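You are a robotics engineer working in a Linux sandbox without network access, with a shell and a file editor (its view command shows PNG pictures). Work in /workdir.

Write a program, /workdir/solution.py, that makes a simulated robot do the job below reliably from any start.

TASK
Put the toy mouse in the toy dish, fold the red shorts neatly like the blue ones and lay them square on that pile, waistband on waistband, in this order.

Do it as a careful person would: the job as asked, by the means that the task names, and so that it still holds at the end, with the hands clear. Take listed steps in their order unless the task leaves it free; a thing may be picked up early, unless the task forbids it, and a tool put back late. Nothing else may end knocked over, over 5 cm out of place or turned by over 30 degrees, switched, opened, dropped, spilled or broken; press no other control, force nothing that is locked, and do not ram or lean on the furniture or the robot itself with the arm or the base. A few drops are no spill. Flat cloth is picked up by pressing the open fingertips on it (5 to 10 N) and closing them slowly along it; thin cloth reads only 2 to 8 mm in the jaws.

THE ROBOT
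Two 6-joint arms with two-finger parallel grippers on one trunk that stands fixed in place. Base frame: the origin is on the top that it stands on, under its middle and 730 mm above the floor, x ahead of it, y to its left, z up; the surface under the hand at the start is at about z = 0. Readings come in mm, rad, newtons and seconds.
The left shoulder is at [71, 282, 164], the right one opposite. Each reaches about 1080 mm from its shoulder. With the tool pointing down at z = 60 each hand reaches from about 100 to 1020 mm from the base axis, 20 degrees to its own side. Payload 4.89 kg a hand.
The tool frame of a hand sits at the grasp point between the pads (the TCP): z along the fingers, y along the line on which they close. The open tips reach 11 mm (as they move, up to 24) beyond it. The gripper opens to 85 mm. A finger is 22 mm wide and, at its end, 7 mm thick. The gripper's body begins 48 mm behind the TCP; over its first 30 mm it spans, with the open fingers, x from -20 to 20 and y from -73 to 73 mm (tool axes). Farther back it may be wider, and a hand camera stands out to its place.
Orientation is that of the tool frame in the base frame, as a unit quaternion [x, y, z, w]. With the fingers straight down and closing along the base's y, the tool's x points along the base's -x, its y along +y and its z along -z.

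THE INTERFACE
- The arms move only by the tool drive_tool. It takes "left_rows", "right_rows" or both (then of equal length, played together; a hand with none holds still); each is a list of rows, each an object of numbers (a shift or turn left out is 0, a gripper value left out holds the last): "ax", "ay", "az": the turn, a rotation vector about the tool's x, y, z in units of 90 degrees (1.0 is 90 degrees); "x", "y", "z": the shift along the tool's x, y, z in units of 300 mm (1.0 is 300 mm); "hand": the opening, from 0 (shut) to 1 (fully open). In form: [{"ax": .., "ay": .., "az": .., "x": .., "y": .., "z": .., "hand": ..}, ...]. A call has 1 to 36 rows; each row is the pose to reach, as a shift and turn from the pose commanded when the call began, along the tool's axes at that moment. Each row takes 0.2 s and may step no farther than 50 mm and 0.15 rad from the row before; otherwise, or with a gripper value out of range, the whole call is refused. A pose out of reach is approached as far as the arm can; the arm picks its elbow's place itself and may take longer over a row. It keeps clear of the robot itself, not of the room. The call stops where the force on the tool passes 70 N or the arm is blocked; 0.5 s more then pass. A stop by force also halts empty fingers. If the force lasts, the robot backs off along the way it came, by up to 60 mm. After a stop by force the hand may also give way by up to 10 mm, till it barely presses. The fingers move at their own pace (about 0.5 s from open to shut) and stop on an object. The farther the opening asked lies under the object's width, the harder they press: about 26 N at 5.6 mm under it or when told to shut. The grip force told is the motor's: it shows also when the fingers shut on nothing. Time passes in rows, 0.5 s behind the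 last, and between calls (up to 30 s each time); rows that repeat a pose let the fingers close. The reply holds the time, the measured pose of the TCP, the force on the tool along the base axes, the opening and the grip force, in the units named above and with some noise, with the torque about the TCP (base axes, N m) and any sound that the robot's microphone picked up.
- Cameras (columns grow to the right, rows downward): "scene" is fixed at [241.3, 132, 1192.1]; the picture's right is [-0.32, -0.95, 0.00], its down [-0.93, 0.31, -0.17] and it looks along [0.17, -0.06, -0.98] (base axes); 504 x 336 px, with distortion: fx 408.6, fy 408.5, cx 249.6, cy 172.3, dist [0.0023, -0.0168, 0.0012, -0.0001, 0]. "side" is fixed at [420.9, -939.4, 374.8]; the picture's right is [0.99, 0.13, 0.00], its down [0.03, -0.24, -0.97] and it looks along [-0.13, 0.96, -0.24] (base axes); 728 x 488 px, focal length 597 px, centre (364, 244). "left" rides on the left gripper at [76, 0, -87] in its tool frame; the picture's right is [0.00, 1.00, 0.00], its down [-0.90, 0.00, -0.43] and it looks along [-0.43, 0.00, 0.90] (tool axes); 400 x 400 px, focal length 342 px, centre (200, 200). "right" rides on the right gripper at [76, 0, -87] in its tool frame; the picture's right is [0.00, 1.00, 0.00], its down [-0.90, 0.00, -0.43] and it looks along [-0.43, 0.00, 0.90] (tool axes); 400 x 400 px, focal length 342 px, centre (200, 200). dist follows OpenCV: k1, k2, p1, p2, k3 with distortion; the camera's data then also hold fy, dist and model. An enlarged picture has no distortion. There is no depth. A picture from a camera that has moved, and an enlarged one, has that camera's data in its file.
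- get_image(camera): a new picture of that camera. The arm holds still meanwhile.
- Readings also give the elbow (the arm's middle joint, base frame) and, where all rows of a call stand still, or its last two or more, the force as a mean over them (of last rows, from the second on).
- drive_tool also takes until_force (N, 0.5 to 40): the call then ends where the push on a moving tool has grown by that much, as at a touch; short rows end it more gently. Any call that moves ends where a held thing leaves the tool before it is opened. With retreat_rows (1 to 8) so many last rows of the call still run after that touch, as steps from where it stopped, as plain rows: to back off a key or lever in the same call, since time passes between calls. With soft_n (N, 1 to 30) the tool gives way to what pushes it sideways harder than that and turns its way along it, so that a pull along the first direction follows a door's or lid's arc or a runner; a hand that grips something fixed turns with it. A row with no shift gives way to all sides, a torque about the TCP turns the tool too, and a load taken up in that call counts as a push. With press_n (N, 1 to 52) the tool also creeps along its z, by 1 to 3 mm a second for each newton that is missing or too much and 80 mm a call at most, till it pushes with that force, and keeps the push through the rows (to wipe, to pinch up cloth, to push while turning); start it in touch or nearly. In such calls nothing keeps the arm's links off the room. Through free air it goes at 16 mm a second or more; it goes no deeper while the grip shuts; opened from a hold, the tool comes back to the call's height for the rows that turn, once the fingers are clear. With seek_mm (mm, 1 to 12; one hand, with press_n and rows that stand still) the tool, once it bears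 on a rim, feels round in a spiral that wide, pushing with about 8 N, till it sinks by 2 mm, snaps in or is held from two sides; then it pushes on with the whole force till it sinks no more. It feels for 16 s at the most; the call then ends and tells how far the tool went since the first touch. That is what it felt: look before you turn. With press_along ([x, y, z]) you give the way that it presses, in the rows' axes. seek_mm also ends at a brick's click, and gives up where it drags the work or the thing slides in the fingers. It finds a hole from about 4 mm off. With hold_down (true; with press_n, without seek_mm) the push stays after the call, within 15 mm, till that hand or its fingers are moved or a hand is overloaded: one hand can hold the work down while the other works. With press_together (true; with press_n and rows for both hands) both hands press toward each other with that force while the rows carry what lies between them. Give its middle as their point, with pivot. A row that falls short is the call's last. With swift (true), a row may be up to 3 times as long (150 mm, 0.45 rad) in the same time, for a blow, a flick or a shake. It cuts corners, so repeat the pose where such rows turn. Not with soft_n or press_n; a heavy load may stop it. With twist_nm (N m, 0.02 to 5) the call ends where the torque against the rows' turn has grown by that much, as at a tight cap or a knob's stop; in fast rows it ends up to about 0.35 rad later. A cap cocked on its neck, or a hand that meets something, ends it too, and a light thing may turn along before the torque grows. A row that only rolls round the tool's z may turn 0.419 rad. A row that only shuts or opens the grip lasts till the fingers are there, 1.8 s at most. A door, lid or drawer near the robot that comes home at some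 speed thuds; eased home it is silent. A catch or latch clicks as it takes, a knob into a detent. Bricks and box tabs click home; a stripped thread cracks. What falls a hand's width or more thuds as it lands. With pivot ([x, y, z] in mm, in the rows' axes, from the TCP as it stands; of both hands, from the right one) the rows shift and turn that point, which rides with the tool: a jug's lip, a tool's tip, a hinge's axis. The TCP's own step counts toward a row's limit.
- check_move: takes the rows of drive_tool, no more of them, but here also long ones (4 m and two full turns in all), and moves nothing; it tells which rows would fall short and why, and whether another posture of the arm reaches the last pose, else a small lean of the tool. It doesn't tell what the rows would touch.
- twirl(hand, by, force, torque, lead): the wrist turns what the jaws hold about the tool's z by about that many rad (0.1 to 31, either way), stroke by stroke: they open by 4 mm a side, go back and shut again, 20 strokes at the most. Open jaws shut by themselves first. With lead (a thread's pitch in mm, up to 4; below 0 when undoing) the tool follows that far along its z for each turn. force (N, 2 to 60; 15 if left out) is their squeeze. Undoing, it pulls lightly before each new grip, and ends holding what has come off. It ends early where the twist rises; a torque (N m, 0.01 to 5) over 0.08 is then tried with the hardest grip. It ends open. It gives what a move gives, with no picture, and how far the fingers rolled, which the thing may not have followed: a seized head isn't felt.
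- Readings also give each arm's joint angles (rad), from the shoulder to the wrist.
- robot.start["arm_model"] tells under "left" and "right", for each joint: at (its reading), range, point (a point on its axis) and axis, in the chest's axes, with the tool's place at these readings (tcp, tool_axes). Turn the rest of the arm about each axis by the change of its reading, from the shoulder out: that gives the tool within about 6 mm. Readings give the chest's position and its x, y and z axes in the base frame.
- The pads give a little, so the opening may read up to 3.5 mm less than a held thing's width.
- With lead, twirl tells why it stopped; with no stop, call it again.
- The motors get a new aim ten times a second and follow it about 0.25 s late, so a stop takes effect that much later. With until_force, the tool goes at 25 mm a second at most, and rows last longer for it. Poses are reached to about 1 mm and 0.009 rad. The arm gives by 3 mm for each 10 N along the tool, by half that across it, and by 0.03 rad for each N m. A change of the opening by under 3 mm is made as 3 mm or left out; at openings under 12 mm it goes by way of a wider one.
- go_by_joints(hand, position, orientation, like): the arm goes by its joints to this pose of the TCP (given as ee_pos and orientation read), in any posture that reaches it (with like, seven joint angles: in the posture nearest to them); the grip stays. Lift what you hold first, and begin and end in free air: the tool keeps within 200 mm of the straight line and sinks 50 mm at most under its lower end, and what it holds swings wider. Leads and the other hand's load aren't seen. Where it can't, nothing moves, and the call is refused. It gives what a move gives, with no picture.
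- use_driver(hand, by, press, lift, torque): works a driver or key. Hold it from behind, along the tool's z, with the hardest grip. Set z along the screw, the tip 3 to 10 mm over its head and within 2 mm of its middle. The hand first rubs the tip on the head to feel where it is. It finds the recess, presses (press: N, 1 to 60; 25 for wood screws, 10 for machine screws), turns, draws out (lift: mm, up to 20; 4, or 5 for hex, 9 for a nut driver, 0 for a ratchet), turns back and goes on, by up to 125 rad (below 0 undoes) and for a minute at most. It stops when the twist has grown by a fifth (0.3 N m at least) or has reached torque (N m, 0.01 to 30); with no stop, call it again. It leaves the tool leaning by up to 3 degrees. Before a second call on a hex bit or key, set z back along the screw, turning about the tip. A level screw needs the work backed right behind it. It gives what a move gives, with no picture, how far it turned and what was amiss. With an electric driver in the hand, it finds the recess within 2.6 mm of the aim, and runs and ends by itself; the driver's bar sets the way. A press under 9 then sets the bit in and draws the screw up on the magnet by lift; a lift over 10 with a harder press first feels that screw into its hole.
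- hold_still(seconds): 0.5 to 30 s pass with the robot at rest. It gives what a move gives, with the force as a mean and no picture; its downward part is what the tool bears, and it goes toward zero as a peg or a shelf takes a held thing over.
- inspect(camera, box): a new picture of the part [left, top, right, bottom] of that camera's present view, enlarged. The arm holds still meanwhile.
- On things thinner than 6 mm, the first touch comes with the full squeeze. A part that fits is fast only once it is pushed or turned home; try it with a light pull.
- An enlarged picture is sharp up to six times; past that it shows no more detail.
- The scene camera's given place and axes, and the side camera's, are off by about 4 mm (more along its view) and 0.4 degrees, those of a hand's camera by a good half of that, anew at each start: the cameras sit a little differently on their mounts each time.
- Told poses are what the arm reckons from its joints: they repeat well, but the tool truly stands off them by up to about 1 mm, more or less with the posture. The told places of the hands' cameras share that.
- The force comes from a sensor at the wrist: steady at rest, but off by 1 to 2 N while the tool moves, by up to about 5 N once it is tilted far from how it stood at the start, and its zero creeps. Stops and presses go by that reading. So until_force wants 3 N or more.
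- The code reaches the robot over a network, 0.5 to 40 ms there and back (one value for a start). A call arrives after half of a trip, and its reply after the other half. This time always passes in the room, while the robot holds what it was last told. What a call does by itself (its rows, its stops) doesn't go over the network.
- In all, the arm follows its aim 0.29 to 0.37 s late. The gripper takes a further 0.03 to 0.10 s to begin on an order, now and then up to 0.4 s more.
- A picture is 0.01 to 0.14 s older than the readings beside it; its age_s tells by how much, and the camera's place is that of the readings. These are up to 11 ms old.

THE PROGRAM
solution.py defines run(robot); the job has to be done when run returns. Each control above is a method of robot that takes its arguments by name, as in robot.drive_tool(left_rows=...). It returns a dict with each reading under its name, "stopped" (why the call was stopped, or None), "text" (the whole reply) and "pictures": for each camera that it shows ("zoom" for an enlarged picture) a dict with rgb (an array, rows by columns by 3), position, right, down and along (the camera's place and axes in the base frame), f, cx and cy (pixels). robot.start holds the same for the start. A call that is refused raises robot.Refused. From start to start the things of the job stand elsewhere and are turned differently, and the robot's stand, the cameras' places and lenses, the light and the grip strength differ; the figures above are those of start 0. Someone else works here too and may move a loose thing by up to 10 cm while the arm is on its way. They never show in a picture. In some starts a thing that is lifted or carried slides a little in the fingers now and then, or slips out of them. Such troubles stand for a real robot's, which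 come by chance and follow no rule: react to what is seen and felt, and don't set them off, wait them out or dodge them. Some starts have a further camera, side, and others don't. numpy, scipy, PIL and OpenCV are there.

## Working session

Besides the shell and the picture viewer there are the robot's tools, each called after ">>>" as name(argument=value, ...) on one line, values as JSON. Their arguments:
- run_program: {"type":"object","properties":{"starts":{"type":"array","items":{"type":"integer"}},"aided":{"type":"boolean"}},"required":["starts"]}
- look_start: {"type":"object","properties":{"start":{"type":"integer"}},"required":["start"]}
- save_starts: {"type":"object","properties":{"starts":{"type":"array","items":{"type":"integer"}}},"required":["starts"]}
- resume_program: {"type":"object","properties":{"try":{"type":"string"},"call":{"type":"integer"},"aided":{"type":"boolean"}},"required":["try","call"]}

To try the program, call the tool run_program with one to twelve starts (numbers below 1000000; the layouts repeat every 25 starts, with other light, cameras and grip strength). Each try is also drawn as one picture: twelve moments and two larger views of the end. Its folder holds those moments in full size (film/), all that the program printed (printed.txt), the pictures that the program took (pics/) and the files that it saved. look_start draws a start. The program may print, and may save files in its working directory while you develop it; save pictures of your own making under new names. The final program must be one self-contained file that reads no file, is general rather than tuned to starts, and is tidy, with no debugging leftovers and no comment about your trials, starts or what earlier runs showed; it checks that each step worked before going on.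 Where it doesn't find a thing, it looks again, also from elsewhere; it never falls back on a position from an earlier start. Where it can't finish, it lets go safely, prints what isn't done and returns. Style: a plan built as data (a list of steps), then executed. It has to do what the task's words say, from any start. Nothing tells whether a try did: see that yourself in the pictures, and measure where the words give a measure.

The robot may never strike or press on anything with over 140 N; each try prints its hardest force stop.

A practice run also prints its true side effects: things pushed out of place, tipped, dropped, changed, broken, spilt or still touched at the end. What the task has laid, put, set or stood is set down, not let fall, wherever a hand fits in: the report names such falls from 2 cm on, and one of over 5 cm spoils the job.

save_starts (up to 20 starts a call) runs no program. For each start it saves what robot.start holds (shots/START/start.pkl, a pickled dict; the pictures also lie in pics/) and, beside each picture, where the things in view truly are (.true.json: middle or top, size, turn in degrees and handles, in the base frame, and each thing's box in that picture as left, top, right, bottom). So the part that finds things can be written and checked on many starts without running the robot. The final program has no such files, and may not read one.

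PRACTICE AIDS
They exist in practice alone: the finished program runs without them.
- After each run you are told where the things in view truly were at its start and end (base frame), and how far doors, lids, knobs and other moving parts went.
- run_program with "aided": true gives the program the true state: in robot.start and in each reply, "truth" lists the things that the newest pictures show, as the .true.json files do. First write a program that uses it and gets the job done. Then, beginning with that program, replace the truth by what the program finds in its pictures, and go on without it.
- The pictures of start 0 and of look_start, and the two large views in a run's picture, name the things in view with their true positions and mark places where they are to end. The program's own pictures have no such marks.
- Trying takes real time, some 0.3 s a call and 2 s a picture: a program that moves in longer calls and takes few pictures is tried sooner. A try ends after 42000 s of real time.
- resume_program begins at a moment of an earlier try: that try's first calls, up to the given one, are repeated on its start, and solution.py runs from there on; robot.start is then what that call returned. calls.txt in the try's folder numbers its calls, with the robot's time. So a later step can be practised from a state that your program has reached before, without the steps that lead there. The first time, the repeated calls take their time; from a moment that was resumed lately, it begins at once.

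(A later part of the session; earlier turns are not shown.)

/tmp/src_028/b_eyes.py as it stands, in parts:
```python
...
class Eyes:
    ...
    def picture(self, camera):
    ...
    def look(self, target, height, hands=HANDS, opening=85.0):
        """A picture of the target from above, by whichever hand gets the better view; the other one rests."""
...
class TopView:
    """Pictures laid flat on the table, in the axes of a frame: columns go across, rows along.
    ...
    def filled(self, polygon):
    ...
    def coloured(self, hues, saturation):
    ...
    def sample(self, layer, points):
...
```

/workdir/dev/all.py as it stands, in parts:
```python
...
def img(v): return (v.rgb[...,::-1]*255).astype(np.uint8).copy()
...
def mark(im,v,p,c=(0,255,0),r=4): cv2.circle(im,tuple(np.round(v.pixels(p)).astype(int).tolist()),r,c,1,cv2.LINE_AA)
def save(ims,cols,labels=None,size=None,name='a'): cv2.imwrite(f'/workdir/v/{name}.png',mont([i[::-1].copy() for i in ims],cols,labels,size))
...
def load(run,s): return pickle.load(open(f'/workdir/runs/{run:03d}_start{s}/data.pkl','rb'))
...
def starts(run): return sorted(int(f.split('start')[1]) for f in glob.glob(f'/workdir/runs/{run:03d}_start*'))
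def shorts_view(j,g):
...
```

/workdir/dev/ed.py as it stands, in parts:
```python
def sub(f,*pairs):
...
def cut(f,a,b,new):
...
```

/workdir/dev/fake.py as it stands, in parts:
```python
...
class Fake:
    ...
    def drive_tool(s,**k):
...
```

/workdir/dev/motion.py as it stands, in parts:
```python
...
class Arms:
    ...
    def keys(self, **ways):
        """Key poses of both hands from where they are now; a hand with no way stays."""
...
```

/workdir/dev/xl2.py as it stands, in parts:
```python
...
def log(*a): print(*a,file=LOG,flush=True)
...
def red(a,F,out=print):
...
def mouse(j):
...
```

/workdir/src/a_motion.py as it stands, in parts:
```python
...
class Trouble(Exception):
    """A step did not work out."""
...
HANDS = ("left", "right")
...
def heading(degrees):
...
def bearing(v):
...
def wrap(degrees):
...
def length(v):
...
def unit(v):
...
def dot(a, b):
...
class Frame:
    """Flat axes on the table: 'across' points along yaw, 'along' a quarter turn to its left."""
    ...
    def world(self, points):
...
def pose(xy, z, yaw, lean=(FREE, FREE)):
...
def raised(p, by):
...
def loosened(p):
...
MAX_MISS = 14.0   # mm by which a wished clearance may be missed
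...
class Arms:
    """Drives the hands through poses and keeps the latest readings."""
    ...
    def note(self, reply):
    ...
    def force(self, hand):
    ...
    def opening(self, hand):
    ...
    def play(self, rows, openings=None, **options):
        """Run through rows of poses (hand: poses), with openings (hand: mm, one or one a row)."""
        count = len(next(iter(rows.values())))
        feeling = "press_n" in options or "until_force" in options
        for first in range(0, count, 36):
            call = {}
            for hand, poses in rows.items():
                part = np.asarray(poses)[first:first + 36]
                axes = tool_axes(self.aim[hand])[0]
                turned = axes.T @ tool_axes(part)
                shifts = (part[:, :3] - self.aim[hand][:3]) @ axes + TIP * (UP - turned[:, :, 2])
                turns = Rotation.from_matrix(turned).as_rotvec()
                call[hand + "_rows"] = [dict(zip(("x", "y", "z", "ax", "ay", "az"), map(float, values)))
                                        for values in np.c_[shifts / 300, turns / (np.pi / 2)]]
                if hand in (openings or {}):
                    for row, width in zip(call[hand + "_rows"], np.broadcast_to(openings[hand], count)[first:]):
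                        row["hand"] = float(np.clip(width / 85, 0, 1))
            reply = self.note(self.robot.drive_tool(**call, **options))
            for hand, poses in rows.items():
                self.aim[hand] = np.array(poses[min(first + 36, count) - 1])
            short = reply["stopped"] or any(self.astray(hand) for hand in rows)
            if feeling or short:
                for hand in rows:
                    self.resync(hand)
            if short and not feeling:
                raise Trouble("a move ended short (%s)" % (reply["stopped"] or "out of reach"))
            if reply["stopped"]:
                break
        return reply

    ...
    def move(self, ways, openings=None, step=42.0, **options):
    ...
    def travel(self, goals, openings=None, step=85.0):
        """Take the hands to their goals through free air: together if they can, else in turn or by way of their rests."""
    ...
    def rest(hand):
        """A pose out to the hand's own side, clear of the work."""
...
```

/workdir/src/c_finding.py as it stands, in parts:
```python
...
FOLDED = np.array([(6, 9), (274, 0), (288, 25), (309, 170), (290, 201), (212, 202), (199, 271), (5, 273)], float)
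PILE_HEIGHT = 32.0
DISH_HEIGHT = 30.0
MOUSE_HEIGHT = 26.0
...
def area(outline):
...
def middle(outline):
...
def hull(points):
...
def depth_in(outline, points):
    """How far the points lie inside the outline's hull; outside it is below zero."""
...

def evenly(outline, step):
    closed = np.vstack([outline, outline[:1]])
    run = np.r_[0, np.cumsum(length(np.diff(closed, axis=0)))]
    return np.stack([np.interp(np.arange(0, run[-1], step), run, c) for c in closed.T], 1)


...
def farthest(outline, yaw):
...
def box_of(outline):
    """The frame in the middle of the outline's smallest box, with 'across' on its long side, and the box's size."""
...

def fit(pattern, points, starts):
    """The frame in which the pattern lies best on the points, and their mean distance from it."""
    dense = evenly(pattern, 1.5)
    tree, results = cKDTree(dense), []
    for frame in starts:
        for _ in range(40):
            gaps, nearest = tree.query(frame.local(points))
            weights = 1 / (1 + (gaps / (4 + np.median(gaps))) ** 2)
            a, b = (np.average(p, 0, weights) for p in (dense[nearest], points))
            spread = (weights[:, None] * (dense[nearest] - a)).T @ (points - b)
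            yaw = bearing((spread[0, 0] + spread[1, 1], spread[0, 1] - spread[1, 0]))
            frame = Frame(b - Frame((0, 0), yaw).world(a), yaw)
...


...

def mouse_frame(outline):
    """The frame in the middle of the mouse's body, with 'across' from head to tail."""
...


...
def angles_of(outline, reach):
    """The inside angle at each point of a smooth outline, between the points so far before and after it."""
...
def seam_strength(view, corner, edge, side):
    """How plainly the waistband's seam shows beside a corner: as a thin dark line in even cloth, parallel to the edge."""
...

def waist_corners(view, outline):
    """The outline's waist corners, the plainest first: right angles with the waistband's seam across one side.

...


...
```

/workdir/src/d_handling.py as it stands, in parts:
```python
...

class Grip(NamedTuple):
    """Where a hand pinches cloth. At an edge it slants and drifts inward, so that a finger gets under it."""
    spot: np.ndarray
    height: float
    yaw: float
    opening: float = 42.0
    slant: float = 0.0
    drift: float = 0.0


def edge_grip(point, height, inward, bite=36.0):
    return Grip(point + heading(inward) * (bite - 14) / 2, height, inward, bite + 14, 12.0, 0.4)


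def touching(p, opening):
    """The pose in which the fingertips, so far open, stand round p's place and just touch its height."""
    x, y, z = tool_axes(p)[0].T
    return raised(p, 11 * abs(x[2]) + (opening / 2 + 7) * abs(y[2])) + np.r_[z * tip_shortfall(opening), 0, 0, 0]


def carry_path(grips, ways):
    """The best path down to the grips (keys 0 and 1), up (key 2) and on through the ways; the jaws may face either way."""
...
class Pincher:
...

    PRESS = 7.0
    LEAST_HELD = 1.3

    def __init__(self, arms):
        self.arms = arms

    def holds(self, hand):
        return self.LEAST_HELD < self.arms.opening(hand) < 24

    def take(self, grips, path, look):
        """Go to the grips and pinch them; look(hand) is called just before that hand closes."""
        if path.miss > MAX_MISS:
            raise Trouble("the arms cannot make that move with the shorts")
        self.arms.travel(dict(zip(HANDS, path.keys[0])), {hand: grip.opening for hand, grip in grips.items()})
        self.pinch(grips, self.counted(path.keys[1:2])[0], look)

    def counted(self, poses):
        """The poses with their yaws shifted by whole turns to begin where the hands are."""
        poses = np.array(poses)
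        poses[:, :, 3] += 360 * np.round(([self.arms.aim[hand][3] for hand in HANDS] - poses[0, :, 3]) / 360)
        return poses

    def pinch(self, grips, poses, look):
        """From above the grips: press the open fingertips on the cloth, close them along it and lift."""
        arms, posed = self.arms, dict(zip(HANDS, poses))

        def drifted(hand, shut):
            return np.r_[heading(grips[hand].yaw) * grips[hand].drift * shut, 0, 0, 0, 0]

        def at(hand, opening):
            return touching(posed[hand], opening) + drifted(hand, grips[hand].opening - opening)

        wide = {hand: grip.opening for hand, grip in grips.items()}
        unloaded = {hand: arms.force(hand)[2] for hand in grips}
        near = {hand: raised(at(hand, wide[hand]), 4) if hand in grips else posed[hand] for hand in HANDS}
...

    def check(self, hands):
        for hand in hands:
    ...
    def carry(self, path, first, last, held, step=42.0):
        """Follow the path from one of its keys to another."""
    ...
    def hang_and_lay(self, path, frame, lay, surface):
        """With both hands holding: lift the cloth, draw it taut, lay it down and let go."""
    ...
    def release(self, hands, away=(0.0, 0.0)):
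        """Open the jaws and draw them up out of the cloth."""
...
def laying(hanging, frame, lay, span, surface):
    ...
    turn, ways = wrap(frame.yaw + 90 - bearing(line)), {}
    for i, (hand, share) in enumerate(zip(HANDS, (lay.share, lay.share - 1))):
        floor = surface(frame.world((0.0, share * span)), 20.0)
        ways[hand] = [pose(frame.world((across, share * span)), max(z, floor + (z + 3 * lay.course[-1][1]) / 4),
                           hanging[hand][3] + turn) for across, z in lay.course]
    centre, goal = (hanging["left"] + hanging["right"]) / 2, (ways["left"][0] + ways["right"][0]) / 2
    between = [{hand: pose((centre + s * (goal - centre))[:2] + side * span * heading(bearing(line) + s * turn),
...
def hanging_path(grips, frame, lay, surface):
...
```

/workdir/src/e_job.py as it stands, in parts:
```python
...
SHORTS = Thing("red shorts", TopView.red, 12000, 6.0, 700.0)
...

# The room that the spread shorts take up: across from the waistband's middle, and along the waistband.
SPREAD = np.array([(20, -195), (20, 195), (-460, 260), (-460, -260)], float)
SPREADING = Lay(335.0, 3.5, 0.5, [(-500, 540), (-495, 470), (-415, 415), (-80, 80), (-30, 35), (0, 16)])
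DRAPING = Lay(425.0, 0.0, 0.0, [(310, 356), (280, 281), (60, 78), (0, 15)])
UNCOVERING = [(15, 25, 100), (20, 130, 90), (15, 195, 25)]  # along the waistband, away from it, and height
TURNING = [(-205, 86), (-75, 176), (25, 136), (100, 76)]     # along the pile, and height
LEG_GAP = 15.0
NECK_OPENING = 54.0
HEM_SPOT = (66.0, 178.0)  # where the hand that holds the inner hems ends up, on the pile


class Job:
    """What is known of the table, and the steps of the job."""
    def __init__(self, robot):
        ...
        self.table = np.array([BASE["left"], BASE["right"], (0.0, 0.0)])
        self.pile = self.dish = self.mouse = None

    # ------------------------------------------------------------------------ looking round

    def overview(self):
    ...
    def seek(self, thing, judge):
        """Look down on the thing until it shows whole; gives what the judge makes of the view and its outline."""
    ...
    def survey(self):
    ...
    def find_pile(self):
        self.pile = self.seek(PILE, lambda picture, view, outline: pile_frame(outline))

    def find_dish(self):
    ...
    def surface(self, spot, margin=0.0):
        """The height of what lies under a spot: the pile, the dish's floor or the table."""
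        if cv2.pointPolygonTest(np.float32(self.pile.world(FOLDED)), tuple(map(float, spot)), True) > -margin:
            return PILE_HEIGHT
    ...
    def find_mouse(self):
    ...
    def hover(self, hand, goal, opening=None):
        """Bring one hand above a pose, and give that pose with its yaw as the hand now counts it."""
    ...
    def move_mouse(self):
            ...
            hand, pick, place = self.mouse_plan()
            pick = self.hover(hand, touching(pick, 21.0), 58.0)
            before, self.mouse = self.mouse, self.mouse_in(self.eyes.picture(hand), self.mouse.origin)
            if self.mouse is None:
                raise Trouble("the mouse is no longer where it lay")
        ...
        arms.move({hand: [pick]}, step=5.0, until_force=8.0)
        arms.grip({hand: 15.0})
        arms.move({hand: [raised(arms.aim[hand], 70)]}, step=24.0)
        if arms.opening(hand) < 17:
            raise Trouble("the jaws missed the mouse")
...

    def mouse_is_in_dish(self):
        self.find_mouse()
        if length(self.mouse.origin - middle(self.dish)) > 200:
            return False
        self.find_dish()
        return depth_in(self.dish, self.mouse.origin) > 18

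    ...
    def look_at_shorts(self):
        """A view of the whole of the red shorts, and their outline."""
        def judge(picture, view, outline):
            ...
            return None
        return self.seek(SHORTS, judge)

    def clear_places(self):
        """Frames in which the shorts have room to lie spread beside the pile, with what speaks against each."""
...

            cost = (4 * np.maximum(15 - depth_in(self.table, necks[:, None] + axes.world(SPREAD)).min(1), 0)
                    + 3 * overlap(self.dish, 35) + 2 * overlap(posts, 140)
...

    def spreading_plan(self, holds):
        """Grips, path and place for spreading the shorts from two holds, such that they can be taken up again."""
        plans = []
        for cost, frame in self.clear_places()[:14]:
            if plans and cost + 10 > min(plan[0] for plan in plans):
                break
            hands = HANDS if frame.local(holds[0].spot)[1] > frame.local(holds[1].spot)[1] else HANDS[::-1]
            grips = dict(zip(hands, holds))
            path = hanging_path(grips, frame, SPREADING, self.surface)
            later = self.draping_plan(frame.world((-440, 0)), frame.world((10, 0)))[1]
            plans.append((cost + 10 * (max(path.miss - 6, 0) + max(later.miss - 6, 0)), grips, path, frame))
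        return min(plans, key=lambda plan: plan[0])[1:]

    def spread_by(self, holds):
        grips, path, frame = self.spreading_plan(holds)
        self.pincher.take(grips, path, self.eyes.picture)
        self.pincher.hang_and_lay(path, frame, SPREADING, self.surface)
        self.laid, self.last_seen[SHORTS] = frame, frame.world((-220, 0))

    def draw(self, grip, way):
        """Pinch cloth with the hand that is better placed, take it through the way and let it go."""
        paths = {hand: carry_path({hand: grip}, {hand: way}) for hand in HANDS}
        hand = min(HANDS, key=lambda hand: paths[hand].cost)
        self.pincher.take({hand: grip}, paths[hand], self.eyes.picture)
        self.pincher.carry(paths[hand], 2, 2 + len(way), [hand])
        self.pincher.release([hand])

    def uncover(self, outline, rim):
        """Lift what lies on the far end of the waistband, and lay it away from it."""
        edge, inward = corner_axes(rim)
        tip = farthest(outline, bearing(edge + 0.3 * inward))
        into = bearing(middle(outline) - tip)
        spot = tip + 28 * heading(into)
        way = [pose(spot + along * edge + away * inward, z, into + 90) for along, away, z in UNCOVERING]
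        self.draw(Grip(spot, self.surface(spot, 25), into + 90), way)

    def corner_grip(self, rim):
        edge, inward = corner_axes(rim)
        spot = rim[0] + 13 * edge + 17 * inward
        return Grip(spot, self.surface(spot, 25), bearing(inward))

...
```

```bash
cd /workdir && cat > /tmp/e.py <<'E'
import sys; sys.path.insert(0,'dev')
from ed import *
# ---------------- motion
sub('src/a_motion.py',
"            reply = self.note(self.robot.drive_tool(**call, **options))\n",
"""            try:
                reply = self.note(self.robot.drive_tool(**call, **options))
            except self.robot.Refused as refusal:
                raise Trouble("a move was refused (%s)" % refusal) from refusal
""")
# ---------------- finding
sub('src/c_finding.py',
"PILE_HEIGHT = 32.0\n",
"""# The shorts leg on leg, across from the centre fold and along from the waistband to the hems.
HALVED = np.array([(0, 0), (190, 0), (238, 110), (278, 266), (310, 450), (35, 460), (10, 269), (0, 250)], float)
# The spread shorts, across from the hems to the waistband's middle, and along the waistband.
SPREAD = np.array([(15, -186), (15, 186), (-115, 236), (-251, 256), (-447, 256), (-447, -256), (-251, -256), (-115, -236)], float)
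PILE_HEIGHT = 32.0
""")
cut('src/c_finding.py',"def fit(pattern","def mouse_frame",'''class Match(NamedTuple):
    """How a pattern lies best on an outline: its frame, their mean distance, and how far the outline strays out and in."""
    frame: Frame
    gap: float
    outward: float
    inward: float


def match(pattern, outline, yaws, points=None):
    """Lay the pattern on the outline, or on the given points of it, starting from each of the yaws."""
    points = evenly(outline, 6.0) if points is None else points
    dense = evenly(pattern, 1.5)
    tree, matches = cKDTree(dense), []
    for yaw in yaws:
        frame = Frame(Frame(middle(outline), yaw).world(-middle(pattern)), yaw)
        for _ in range(40):
            gaps, nearest = tree.query(frame.local(points))
            weights = 1 / (1 + (gaps / (4 + np.median(gaps))) ** 2)
            a, b = (np.average(p, 0, weights) for p in (dense[nearest], points))
            spread = (weights[:, None] * (dense[nearest] - a)).T @ (points - b)
            yaw = bearing((spread[0, 0] + spread[1, 1], spread[0, 1] - spread[1, 0]))
            frame = Frame(b - Frame((0, 0), yaw).world(a), yaw)
        depths = np.array([depth_at(pattern, point) for point in frame.local(points)])
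        matches.append(Match(frame, np.abs(depths).mean(), -depths.min(), depths.max()))
    return min(matches, key=lambda found: found.gap)


def pile_frame(view, outline):
    """The frame of the pile with this outline, or None if what shows of it has not the shape of folded shorts."""
    covered = cv2.dilate((view.red() | ~view.seen).astype(np.uint8), np.ones((13, 13), np.uint8))
    points = evenly(outline, 5.0)
    bare = view.sample(covered, points[None])[0] == 0
    if bare.mean() < 0.55:
        return None
    found = match(FOLDED, outline, box_of(outline)[0].yaw + np.arange(0, 360, 90), points[bare])
    return found.frame if found.gap < 6.5 else None


''')
sub('src/c_finding.py',
"def evenly(outline, step):",
'''def depth_at(outline, point):
    """How far a point lies inside the outline itself."""
    return cv2.pointPolygonTest(np.float32(outline), tuple(map(float, point)), True)


def evenly(outline, step):''')
cut('src/c_finding.py',"def waist_corners",None,'''class Corner(NamedTuple):
    """An end of the waistband, with unit vectors along the band and from it into the cloth."""
    point: np.ndarray
    edge: np.ndarray
    inward: np.ndarray


def waist_corners(view, outline):
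    """Up to two waist corners that face each other: right angles of the outline with the band's seam across one side."""
    angles, bends, found = angles_of(outline, 24), angles_of(outline, 10), []
    for k in np.flatnonzero((angles == minimum_filter1d(angles, 48, mode="wrap")) & (angles < 125)):
        for way in (1, -1):
            run = (k + way * np.arange(-40, 41)) % len(outline)
            edge, side = unit(outline[run[70]] - outline[run[46]]), unit(outline[run[10]] - outline[run[34]])
            square = np.exp(-((abs(wrap(bearing(edge) - bearing(side))) - 90) / 40) ** 2)
            strength = square * seam_strength(view, outline[k], edge, side)
            if strength > 0.6 and bends[run[:40]].max() < 210:
                found.append((strength, Corner(outline[k], edge, unit(side - dot(side, edge) * edge))))
    choices = [(min(strength, 3.0) / 10, [corner]) for strength, corner in found]
    for (first, a), (second, b) in itertools.combinations(found, 2):
        line = b.point - a.point
        facing = (1 + dot(a.edge, unit(line))) * (1 - dot(b.edge, unit(line))) / 4
        if 120 < length(line) < 400:
            choices.append((facing * np.sqrt(first * second), [a, b]))
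    return max(choices, key=lambda choice: choice[0])[1] if choices else []


class Marks(NamedTuple):
    """Points of spread shorts; the frame lies at the waistband's middle, with 'across' from the hems to the waist."""
    frame: Frame
    corners: list
    hems: np.ndarray  # the inner hem corners in that frame, the left one first
    gap: float        # the outline's mean distance from that of smoothly spread shorts


def spread_marks(outline):
    """The marks of the shorts with this outline, or None if they do not lie spread."""
    found = match(SPREAD, hull(outline), range(0, 360, 45))
    waist = np.array([farthest(outline, found.frame.yaw + turn) for turn in (38, -38)])
    if found.gap > 28 or area(outline) < 0.7 * area(SPREAD) or not 300 < length(waist[0] - waist[1]) < 420:
        return None
    frame = Frame(waist.mean(0), bearing(waist[0] - waist[1]) - 90)
    across, along = frame.local(outline).T
    sides = [along[(np.abs(across + 45) < 25) & (side * along > 0)].mean() for side in (1, -1)]
    frame = Frame(frame.world((np.median(across[(np.abs(along) < 25) & (across > -200)]), np.mean(sides))), frame.yaw)
    local = frame.local(outline)
    crotch = np.argmax(np.where((np.abs(local[:, 1]) < 70) & (local[:, 0] < -150), local[:, 0], -np.inf))
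    runs = [local[(crotch - side * np.arange(300)) % len(local)] for side in (1, -1)]
    hems = np.array([run[np.argmax(run @ (-1.0, -side))] for run, side in zip(runs, (1, -1))])
    corners = [Corner(point, -side * frame.axes[1], -frame.axes[0]) for point, side in zip(waist, (1, -1))]
    return Marks(frame, corners, hems, found.gap)


def creased_share(view, polygon):
    """The share of a patch of cloth that shows creases or the edges of layers."""
    shade = cv2.GaussianBlur(np.log(view.value + 0.03), (0, 0), 2.0 / view.grain)
    return (np.hypot(*np.gradient(shade, view.grain))[view.filled(polygon)] > 0.02).mean()
''')
# ---------------- handling
cut('src/d_handling.py',"class Grip","def touching",'''class Grip(NamedTuple):
    """Where a hand pinches cloth. At an edge it slants and drifts inward, so that a finger gets under it."""
    spot: np.ndarray
    height: float
    yaw: float
    opening: float = 42.0
    slant: float = 0.0
    drift: float = 0.0
    reads: tuple = HOLDING       # what the jaws read on a sound hold
    shifts: tuple = (5.0, -5.0)  # along their line, for further pinches


def edge_grip(point, height, inward, bite, reads=HOLDING):
    return Grip(point + heading(inward) * (bite - 14) / 2, height, inward, bite + 14, 12.0, 0.4, reads, (9.0, 17.0))


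''')
sub('src/d_handling.py',"class Grip(","HOLDING = (1.3, 24.0)  # what shut jaws read with something in them\n\n\nclass Grip(")
cut('src/d_handling.py',"    PRESS = 7.0","    def counted",'''    PRESS = 7.0

    def __init__(self, arms):
        self.arms = arms
        self.taken_at = {}

    def holds(self, hand, reads=HOLDING):
        return reads[0] < self.arms.opening(hand) < reads[1]

    def take(self, grips, path, glance):
        """Go to the grips and pinch them, anew where the jaws read amiss; glance(hand) comes before the first touch."""
        if path.miss > MAX_MISS:
            raise Trouble("the arms cannot make that move with the shorts")
        arms = self.arms
        arms.travel(dict(zip(HANDS, path.keys[0])), {hand: grip.opening for hand, grip in grips.items()})
        posed = dict(zip(HANDS, self.counted(path.keys[1:2])[0]))
        self.approach(grips, posed)
        for hand in grips:
            glance(hand)
        self.pinch(grips, posed)
        for hand, grip in grips.items():
            for shift in grip.shifts:
                if self.holds(hand, grip.reads):
                    break
                again = {hand: grip._replace(opening=grip.opening + (2 * shift if grip.drift else 0))}
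                shifted = {hand: posed[hand] + np.r_[shift * heading(grip.yaw), 0, 0, 0, 0]}
                arms.move({hand: [raised(arms.aim[hand], -17)]})
                arms.grip({hand: again[hand].opening})
                arms.move({hand: [raised(arms.aim[hand], 30)]})
                self.approach(again, shifted)
                self.pinch(again, shifted)
        self.check(grips)

''')
cut('src/d_handling.py',"    def pinch(self","    def check(",'''    def approach(self, grips, posed):
        near = {hand: raised(touching(posed[hand], grip.opening), 4) for hand, grip in grips.items()}
        self.arms.move({hand: [loosened(raised(near[hand], 36)), near[hand]] for hand in grips},
                       {hand: grip.opening for hand, grip in grips.items()}, step=36)

    def pinch(self, grips, posed):
        """Press the open fingertips on the cloth, close them along it and lift."""
        arms, wide = self.arms, {hand: grip.opening for hand, grip in grips.items()}

        def drifted(hand, shut):
            return np.r_[heading(grips[hand].yaw) * grips[hand].drift * shut, 0, 0, 0, 0]

        def closed_to(hand, opening):
            return touching(posed[hand], opening) - touching(posed[hand], wide[hand]) + drifted(hand, wide[hand] - opening)

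        for _ in range(4):
            arms.play({hand: [arms.aim[hand]] * 2 for hand in grips}, wide, press_n=self.PRESS)
            if all(arms.force(hand)[2] > 3 for hand in grips):
                break
        else:
            raise Trouble("the fingertips met nothing to pinch")
        count = int(np.ceil((max(wide.values()) - 17) / 7))
        closing = {hand: np.linspace(wide[hand], 17, count + 1)[1:] for hand in grips}
        arms.play({hand: [arms.aim[hand] + closed_to(hand, opening) for opening in closing[hand]] for hand in grips},
                  closing, press_n=self.PRESS)
        self.taken_at.update({hand: arms.aim[hand] for hand in grips})
        arms.play({hand: [raised(arms.aim[hand] + drifted(hand, shut), z) for shut, z in ((5, 2.5), (10, 5), (15, 9), (20, 25))]
                   for hand in grips}, dict.fromkeys(grips, 0.0))

''')
cut('src/d_handling.py',"        floor = surface(frame.world","    centre, goal =",'''        spots = frame.world([(across, share * span) for across, _ in lay.course])
        ways[hand] = [pose(spot, max(z, surface(spot, 30.0) + (z + 3 * lay.course[-1][1]) / 4), hanging[hand][3] + turn)
                      for spot, (_, z) in zip(spots, lay.course)]
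''')
sub('src/d_handling.py',"    for i, (hand, share) in enumerate(zip(HANDS, (lay.share, lay.share - 1))):","    for hand, share in zip(HANDS, (lay.share, lay.share - 1)):")
# ---------------- job
cut('src/e_job.py',"# The room that the spread","SPREADING =","")
sub('src/e_job.py',
"LEG_GAP = 15.0\n","LEG_GAP = 26.0\n",
"HEM_SPOT = (66.0, 178.0)  # where the hand that holds the inner hems ends up, on the pile\n",
"""HEM_SPOT = (60.0, 180.0)   # where the hand that holds the inner hems ends up, on the pile
NECK_SPOT = (26.0, 246.0)  # and the one that holds the waistband's middle
PILE_BOX = np.array([(0, 0), (317, 278)], float)
PANEL = np.array([(30, 30), (240, 30), (160, 195), (30, 195)], float)  # the plain cloth on top of folded shorts
""",
"        self.pile = self.dish = self.mouse = None\n","        self.pile = self.dish = self.mouse = None\n        self.view = self.outline = self.marks = None\n        self.corners = []\n",
"pile_frame(outline))","pile_frame(view, outline))",
"cv2.pointPolygonTest(np.float32(self.pile.world(FOLDED)), tuple(map(float, spot)), True) > -margin","depth_at(self.pile.world(FOLDED), spot) > -margin",
"""            pick = self.hover(hand, touching(pick, 21.0), 58.0)
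""","""            pick = self.hover(hand, touching(pick, 21.0), 58.0)
            arms.move({hand: [raised(pick, 48)]})
""",
"        arms.grip({hand: 15.0})\n","        arms.grip({hand: 15.0})\n        self.pincher.taken_at[hand] = arms.aim[hand]\n",
"""    def mouse_is_in_dish(self):
        self.find_mouse()
        if length(self.mouse.origin - middle(self.dish)) > 200:
            return False
        self.find_dish()
        return""","""    def look_at_mouse(self):
        self.find_mouse()
        if length(self.mouse.origin - middle(self.dish)) < 200:
            self.find_dish()

    def mouse_is_in_dish(self):
        return""",
'''        """A view of the whole of the red shorts, and their outline."""''','''        """Get a view of the whole of the red shorts, their outline, and such marks of theirs as show."""''',
"        return self.seek(SHORTS, judge)\n",'''
        self.view, self.outline = self.seek(SHORTS, judge)
        self.marks = spread_marks(self.outline)
        self.corners = self.marks.corners if self.marks else waist_corners(self.view, self.outline)

    def glance(self, hand):
        """Make sure, just above the shorts, that they still lie where they were seen."""
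        view = TopView([self.eyes.picture(hand)], Frame(self.arms.aim[hand][:2], 0), 130, self.relief, 2.0)
        inside = cv2.erode(view.filled(self.outline).astype(np.uint8), np.ones((21, 21), np.uint8)) > 0
        bare = inside & view.coloured((19, 50), 0.15)
        if bare.sum() * view.grain**2 > 1500:
            raise Trouble("the shorts are no longer where they lay")
''',
"15 - depth_in(self.table","18 - depth_in(self.table")
cut('src/e_job.py',"    def spreading_plan",None,'''    def spreading_plan(self, holds):
        """Grips, path and place for spreading the shorts from two holds, such that they can be taken up again."""
        plans = []
        for cost, frame in self.clear_places()[:14]:
            if plans and cost + 10 > min(plan[0] for plan in plans):
                break
            hands = HANDS if frame.local(holds[0].spot)[1] > frame.local(holds[1].spot)[1] else HANDS[::-1]
            grips = dict(zip(hands, holds))
            path = hanging_path(grips, frame, SPREADING, self.surface)
            later = self.draping_plan(frame.world((-440, 0)), frame.world((10, 0)))[1]
            plans.append((cost + 10 * (max(path.miss - 6, 0) + max(later.miss - 6, 0)), grips, path, frame))
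        return min(plans, key=lambda plan: plan[0])[1:]

    def top_grip(self, spot, yaw, **more):
        return Grip(spot, self.surface(spot, 25), yaw, **more)

    def draw(self, grip, way):
        """Pinch cloth with the hand that is better placed, take it through the way and let it go."""
        paths = {hand: carry_path({hand: grip}, {hand: way}) for hand in HANDS}
        hand = min(HANDS, key=lambda hand: paths[hand].cost)
        self.pincher.take({hand: grip}, paths[hand], self.glance)
        self.pincher.carry(paths[hand], 2, 2 + len(way), [hand])
        self.pincher.release([hand])

    def uncover(self, corner):
        """Lift what lies on the far end of the waistband, and lay it away from it."""
        tip = farthest(self.outline, bearing(corner.edge + 0.3 * corner.inward))
        into = bearing(middle(self.outline) - tip)
        spot = tip + 28 * heading(into)
        self.draw(self.top_grip(spot, into + 90),
                  [pose(spot + along * corner.edge + away * corner.inward, z, into + 90) for along, away, z in UNCOVERING])

    def open_up(self):
        if not self.corners:
            raise Trouble("no waist corner shows")
        self.uncover(self.corners[0])

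    def lie_doubled(self):
        """Whether the shorts lie on the pile in roughly the shape of halved or folded ones."""
        return (depth_at(self.outline, self.pile.world((150, 100))) > 0
                and min(match(shape, self.outline, [self.pile.yaw]).gap for shape in (HALVED, FOLDED)) < 25)

    def waist_shows(self):
        return len(self.corners) == 2 and not self.lie_doubled()

    def spread(self):
        holds = [self.top_grip(c.point + 13 * c.edge + 17 * c.inward, bearing(c.inward)) for c in self.corners]
        grips, path, frame = self.spreading_plan(holds)
        self.pincher.take(grips, path, self.glance)
        self.last_seen[SHORTS] = frame.world((-220, 0))
        self.pincher.hang_and_lay(path, frame, SPREADING, self.surface)

    def lie_spread(self):
        if not self.marks or self.marks.gap > 14:
            return False
        hems = self.marks.hems
        return (np.abs(hems[:, 0] + 450).max() < 50 and hems[0, 1] - hems[1, 1] < 150
                and self.draping_plan(self.marks.frame.world((-450, 0)), self.marks.frame.origin)[1].miss <= MAX_MISS)

    # ------------------------------------------------------------------------ leg on leg

    def close_legs(self):
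        """Draw one leg's inner hem up to the other's, so that one hand can gather both."""
        frame, hems = self.marks.frame, self.marks.hems
        moved = int(hems[1, 0] > hems[0, 0])
        outward = frame.yaw + (90 if moved == 0 else -90)
        point = frame.world(hems[moved] + (22, 0))
        grip = edge_grip(point, self.surface(point, 10), outward, 28.0)
        goal = grip.spot + (hems[1 - moved] - hems[moved]) @ frame.axes + LEG_GAP * heading(outward)
        self.draw(grip, [pose(goal, self.surface(goal, 20) + z, outward) for z in (25, 8)])

    def legs_lie_close(self):
        return self.lie_spread() and self.marks.hems[0, 1] - self.marks.hems[1, 1] < 42

    def hem_frame(self):
        return Frame(self.pile.world(HEM_SPOT), self.pile.yaw - 4)

    def draping_plan(self, hems, neck, gap=20.0):
        """Grips on the centre line, their path and lay: the left hand gathers both inner hems, the right takes the waistband."""
        up = unit(neck - hems)
        grips = {"left": self.top_grip(hems + 25 * up, bearing(up) + 90, opening=min(gap + 50, 85.0), reads=(2.6, 24.0)),
                 "right": self.top_grip(neck - 12 * up, bearing(up) + 90, opening=NECK_OPENING, reads=(4.2, 7.3))}
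        lay = DRAPING._replace(taut=length(grips["left"].spot - grips["right"].spot) + 4)
        return grips, hanging_path(grips, self.hem_frame(), lay, self.surface), lay

    def drape(self):
        self.find_pile()
        frame, hems = self.marks.frame, self.marks.hems
        grips, path, lay = self.draping_plan(frame.world((hems[:, 0].max(), hems[:, 1].mean())), frame.origin, hems[0, 1] - hems[1, 1])
        self.pincher.take(grips, path, self.glance)
        self.last_seen[SHORTS] = self.pile.world((150, -50))
        self.pincher.hang_and_lay(path, self.hem_frame(), lay, self.surface)

    def lie_draped(self):
        found = match(HALVED, self.pile.local(self.outline), [0.0])
        return found.outward < 26 and found.inward < 22 and length(found.frame.world((150, 350)) - (158, 95)) < 30

    # ------------------------------------------------------------------------ the waist over the legs

    def turn_waist(self):
        pile, outline, grips, ways = self.pile, self.outline, {}, {}
        corners = [farthest(outline, pile.yaw + turn) for turn in (-135, -55)]
        band = Frame(corners[0], bearing(corners[1] - corners[0]))
        level = np.abs(band.local(outline)[:, 1] - 18) < 6
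        for hand, side, bite, reads in (("left", 1, 30.0, HOLDING), ("right", -1, 36.0, (4.5, 24.0))):
            point = farthest(outline[level], band.yaw + 90 + 90 * side)
            grips[hand] = grip = edge_grip(point, self.surface(point, 10), band.yaw + 90 - 80 * side, bite, reads)
            across = pile.local(grip.spot)[0], NECK_SPOT[0] + (0 if hand == "left" else 145)
            ways[hand] = [pose(pile.world((np.interp(w, (-250, 100), across), w)), z,
                               grip.yaw + side * np.interp(w, (-250, 100), (0, 140))) for w, z in TURNING]
        path = carry_path(grips, ways)
        self.pincher.take(grips, path, self.glance)
        self.pincher.carry(path, 2, 2 + len(TURNING), HANDS, step=35.0)
        self.pincher.release(["right"], pile.axes.T @ (25.0, -30.0))
        self.last_seen[SHORTS] = pile.world((155, 135))
        yaw = self.arms.aim["left"][3]
        self.arms.move({"left": [pose(pile.world(np.add(NECK_SPOT, (0, -45))), 68, yaw), pose(pile.world(NECK_SPOT), 48, yaw)],
                        "right": [loosened(raised(self.arms.aim["right"], 60))] * 2}, step=30.0)
        self.pincher.release(["left"])

    def lie_folded(self):
        local = self.pile.local(self.outline)
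        beyond = (np.array([local.min(0), local.max(0)]) - PILE_BOX) * [[-1], [1]]
        return (beyond.max() < 22 and beyond.min() > -28 and match(FOLDED, local, [0.0]).inward < 24
                and creased_share(self.view, self.pile.world(PANEL)) < 0.07)

    # ------------------------------------------------------------------------ letting go

    def let_go(self):
        """Put back what the hands still hold where they took it, and open them."""
        arms = self.arms
        held = {hand: spot for hand, spot in self.pincher.taken_at.items() if self.pincher.holds(hand)}
        try:
            if held:
                arms.move({hand: [pose(spot, z, arms.aim[hand][3]) for z in ((spot[2] + arms.aim[hand][2]) / 2 + 20, spot[2] + 10)]
                           for hand, spot in held.items()})
        except Trouble:
            for hand in held:
                arms.play({hand: np.linspace(arms.aim[hand], pose(arms.aim[hand], 0, arms.aim[hand][3], arms.aim[hand][4:]), 30)},
                          until_force=5.0)
        self.pincher.release(HANDS)


# ---------------------------------------------------------------------------- the plan

class Step(NamedTuple):
    words: str
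    act: Callable
    worked: Callable  # whether the latest look shows its result
    tries: int


class Task(NamedTuple):
    words: str
    look: Callable
    steps: list


PLAN = [
    Task("put the toy mouse in the toy dish", Job.look_at_mouse, [
        Step("carry the mouse to the dish", Job.move_mouse, Job.mouse_is_in_dish, 6)]),
    Task("fold the red shorts onto the pile", Job.look_at_shorts, [
        Step("bring both waist corners into view", Job.open_up, Job.waist_shows, 2),
        Step("spread the shorts by their waistband", Job.spread, Job.lie_spread, 2),
        Step("draw the legs together", Job.close_legs, Job.legs_lie_close, 3),
        Step("lay the shorts leg on leg across the pile", Job.drape, Job.lie_draped, 2),
        Step("turn the waist over onto the legs", Job.turn_waist, Job.lie_folded, 2)]),
]


def next_step(job, task):
    """Look, and give the step after the last one whose result shows; None if that is the task's last."""
    task.look(job)
    following = None
    for step in reversed(task.steps):
        if step.worked(job):
            break
        following = step
    return following


def carry_out(job, task):
    tried = []
    while step := next_step(job, task):
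        if tried.count(step) == step.tries:
            raise Trouble("it did not work to " + step.words)
        tried.append(step)
        try:
            step.act(job)
        except Trouble as trouble:
            print("Could not %s: %s." % (step.words, trouble))
            job.let_go()


def run(robot):
    job, left = Job(robot), list(PLAN)
    try:
        job.survey()
        while left:
            carry_out(job, left[0])
            left.pop(0)
    except Trouble as trouble:
        print("Stopped: %s." % trouble)
    for task in left:
        print("Not done: %s." % task.words)
    try:
        job.arms.travel({hand: Arms.rest(hand) for hand in HANDS})
    except Trouble as trouble:
        print("The hands are not back at rest: %s." % trouble)
''')
E
python3 /tmp/e.py; cat dev/fake.py | head -30
```

```text
"kinematic stand-in for the robot: checks row limits, counts time"
import numpy as np,pickle
from scipy.spatial.transform import Rotation as Rot
class Fake:
    class Refused(Exception): pass
    def __init__(s,n):
        s.start=pickle.load(open(f'/workdir/shots/{n}/start.pkl','rb')); s.st={k:v for k,v in s.start.items() if k!='pictures'}; s.log=[]
    def drive_tool(s,**k):
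        n=0
        for h in('left','right'):
            rows=k.get(h+'_rows')
            if not rows: continue
            n=len(rows); assert n<=36
            p=np.array(s.st[h+'_ee_pos']); R=Rot.from_quat(s.st[h+'_orientation']); lp=np.zeros(3); lr=Rot.identity(); m=3 if k.get('swift') else 1
            for r in rows:
                d=np.array([r.get(c,0) for c in 'xyz'])*300; q=Rot.from_rotvec(np.array([r.get('a'+c,0) for c in 'xyz'])*np.pi/2)
                assert np.linalg.norm(d-lp)<=50*m and (lr.inv()*q).magnitude()<=0.15*m,(np.linalg.norm(d-lp),(lr.inv()*q).magnitude())
                lp,lr=d,q
                if 'hand' in r: s.st[h+'_opening']=r['hand']*85
            s.st[h+'_ee_pos']=p+R.apply(lp); s.st[h+'_orientation']=(R*lr).as_quat()
        s.st['time_s']+=0.2*n+0.5
        return dict(s.st,stopped=None)
    def get_image(s,camera): return dict(pictures={camera:s.start['pictures'][camera]})
```

```bash
cd /workdir && sed -i 's/arms.force(hand)\[2\] > 3 for hand in grips/arms.force(hand)[2] > 4.5 for hand in grips/' src/d_handling.py && cat >> dev/all.py <<'E'
STEPS=('uncover','open_up','spread_by','spread','close_legs','drape','turn_waist','square_up','let_go')
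def groups(run,s):
    "job, and a list of [step before, pictures of the look, pictures in the next step]"
    d=load(run,s); j=Job.__new__(Job); j.pile=Frame(*d['pile']); j.dish=d['dish']; j.table=d['table']; G=[]; step='heap'; fresh=True
    for p in d['pics']:
        if 'look_at_shorts' not in p['by']:
            k=[k for k in STEPS if k in p['by']]
            if k and G: step=k[0]; fresh=True; G[-1][2].append(p)
        elif 'judge' not in p['by']:
            if fresh: G.append([step,[p],[]])
            else: G[-1][1]=[p]
            fresh=False
        elif p['f']>400: G[-1][1].insert(0,p)
        else: G[-1][1].append(p)
    return j,G
def see(j,g):
    j.view,j.outline,t=shorts_view(j,g); j.marks=spread_marks(j.outline)
    j.corners=j.marks.corners if j.marks else waist_corners(j.view,j.outline); return t
E
cat > dev/vw.py <<'E'
# vw.py RUN steps cols [starts]: views after the named steps ('all', 'last')
exec(open('/workdir/dev/all.py').read())
run=int(sys.argv[1]); picks=sys.argv[2].split(','); ss=[int(x) for x in sys.argv[4].split(',')] if len(sys.argv)>4 else starts(run); cols=int(sys.argv[3])
px=int(os.environ.get('PX',1800//cols)); ims=[];lab=[]
for k in picks:
  for s in ss:
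    j,G=groups(run,s)
    for n,(step,g,_) in enumerate(G):
        if not(k==step or k=='all' or k=='last' and n==len(G)-1 or k=='late' and n>=int(os.environ.get('FROM',4))): continue
        t=see(j,g); o=j.pile.local(j.outline); o=np.vstack([o,[(0,0),(317,278)]]) if (depth_in([(0,0),(317,0),(317,278),(0,278)],o)>50).any() else o
        c=(o.min(0)+o.max(0))/2; half=np.ptp(o,axis=0).max()/2+15
        v=TopView(g,Frame(j.pile.world(c),j.pile.yaw-90),half,j.relief,2*half/px); im=img(v); im[~v.seen]//=2
        draw(im,v,j.pile.world([(0,0),(317,0),(317,278),(0,278)]),(255,255,255))
        for q in j.corners: draw(im,v,[q.point+25*q.inward,q.point,q.point+50*q.edge],(0,255,255),False)
        if j.marks:
            for q in j.marks.frame.world(np.vstack([j.marks.hems,(0,0)])): mark(im,v,q,(0,255,255),2)
        if t:
            for q in t['own_corners']: mark(im,v,q[:2],r=3)
            mark(im,v,t['neck'][:2],(255,255,0),3)
        ims.append(im); lab.append(f"{s}:{n} {step[:6]}")
save(ims,cols,lab,(px,px))
E
cat > dev/chk.py <<'E'
# chk.py RUN.. : which step's result each look shows
exec(open('/workdir/dev/all.py').read())
for run in map(int,sys.argv[1:]):
  for s in starts(run):
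    j,G=groups(run,s); out=[]
    for step,g,nxt in G:
        see(j,g); k=max([n+1 for n,st in enumerate(PLAN[1].steps) if st.worked(j)],default=0); bare=[]
        for p in nxt:
            if 'find_pile' in p['by']: continue
            tip=np.array(p['position'])+111*np.array(p['along'])/0.9
            v=TopView([p],Frame(tip[:2],0),130,j.relief,2.0)
            inside=cv2.erode(v.filled(j.outline).astype(np.uint8),np.ones((21,21),np.uint8))>0
            bare.append((inside&v.coloured((19,50),0.15)).sum()*4)
        out.append('%s>%d%s'%(step[:4],k,'(%d)'%max(bare) if bare and max(bare)>100 else ''))
    print(run,s,*out)
E
python3 dev/chk.py 31 32
```

```text
31 0 heap>0(116) unco>1(140) spre>2 clos>3 drap>0 turn>0
31 2 heap>0 unco>1(292)
31 3 heap>0 unco>1(176) spre>2 clos>3 drap>4
31 5 heap>0(156) unco>1 spre>1 clos>0
31 8 heap>0(176) unco>1(104) spre>3(380) clos>3 drap>4 turn>0
31 9 heap>0 unco>1 spre>2 clos>3 drap>0 turn>0
31 12 heap>0 unco>1 spre>2 clos>3 drap>4 turn>0
31 20 heap>0 unco>1(124) spre>2 clos>3 drap>0(112) turn>0
32 0 heap>0 unco>1(140) spre>2 clos>3 drap>0 turn>0
32 1 heap>0 unco>1(136) spre>2 clos>3 drap>4 turn>5
32 2 heap>0 unco>1(228)
32 5 heap>0(116) unco>1(132) spre>2(188) clos>3 drap>4 turn>0
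32 7 heap>0 unco>1(180) spre>2 clos>3 drap>0 turn>0
32 9 heap>0 unco>1 spre>2 clos>3 drap>4 turn>5
32 14 heap>0 unco>1(160) spre>2 clos>3(224) drap>0 turn>0
32 16 heap>0 unco>1 spre>2 clos>3 drap>0 turn>0
32 20 heap>0 unco>1(112) spre>2 clos>3 drap>4 turn>0
32 22 heap>0 unco>1 spre>2(132) clos>3 drap>4 turn>5
```

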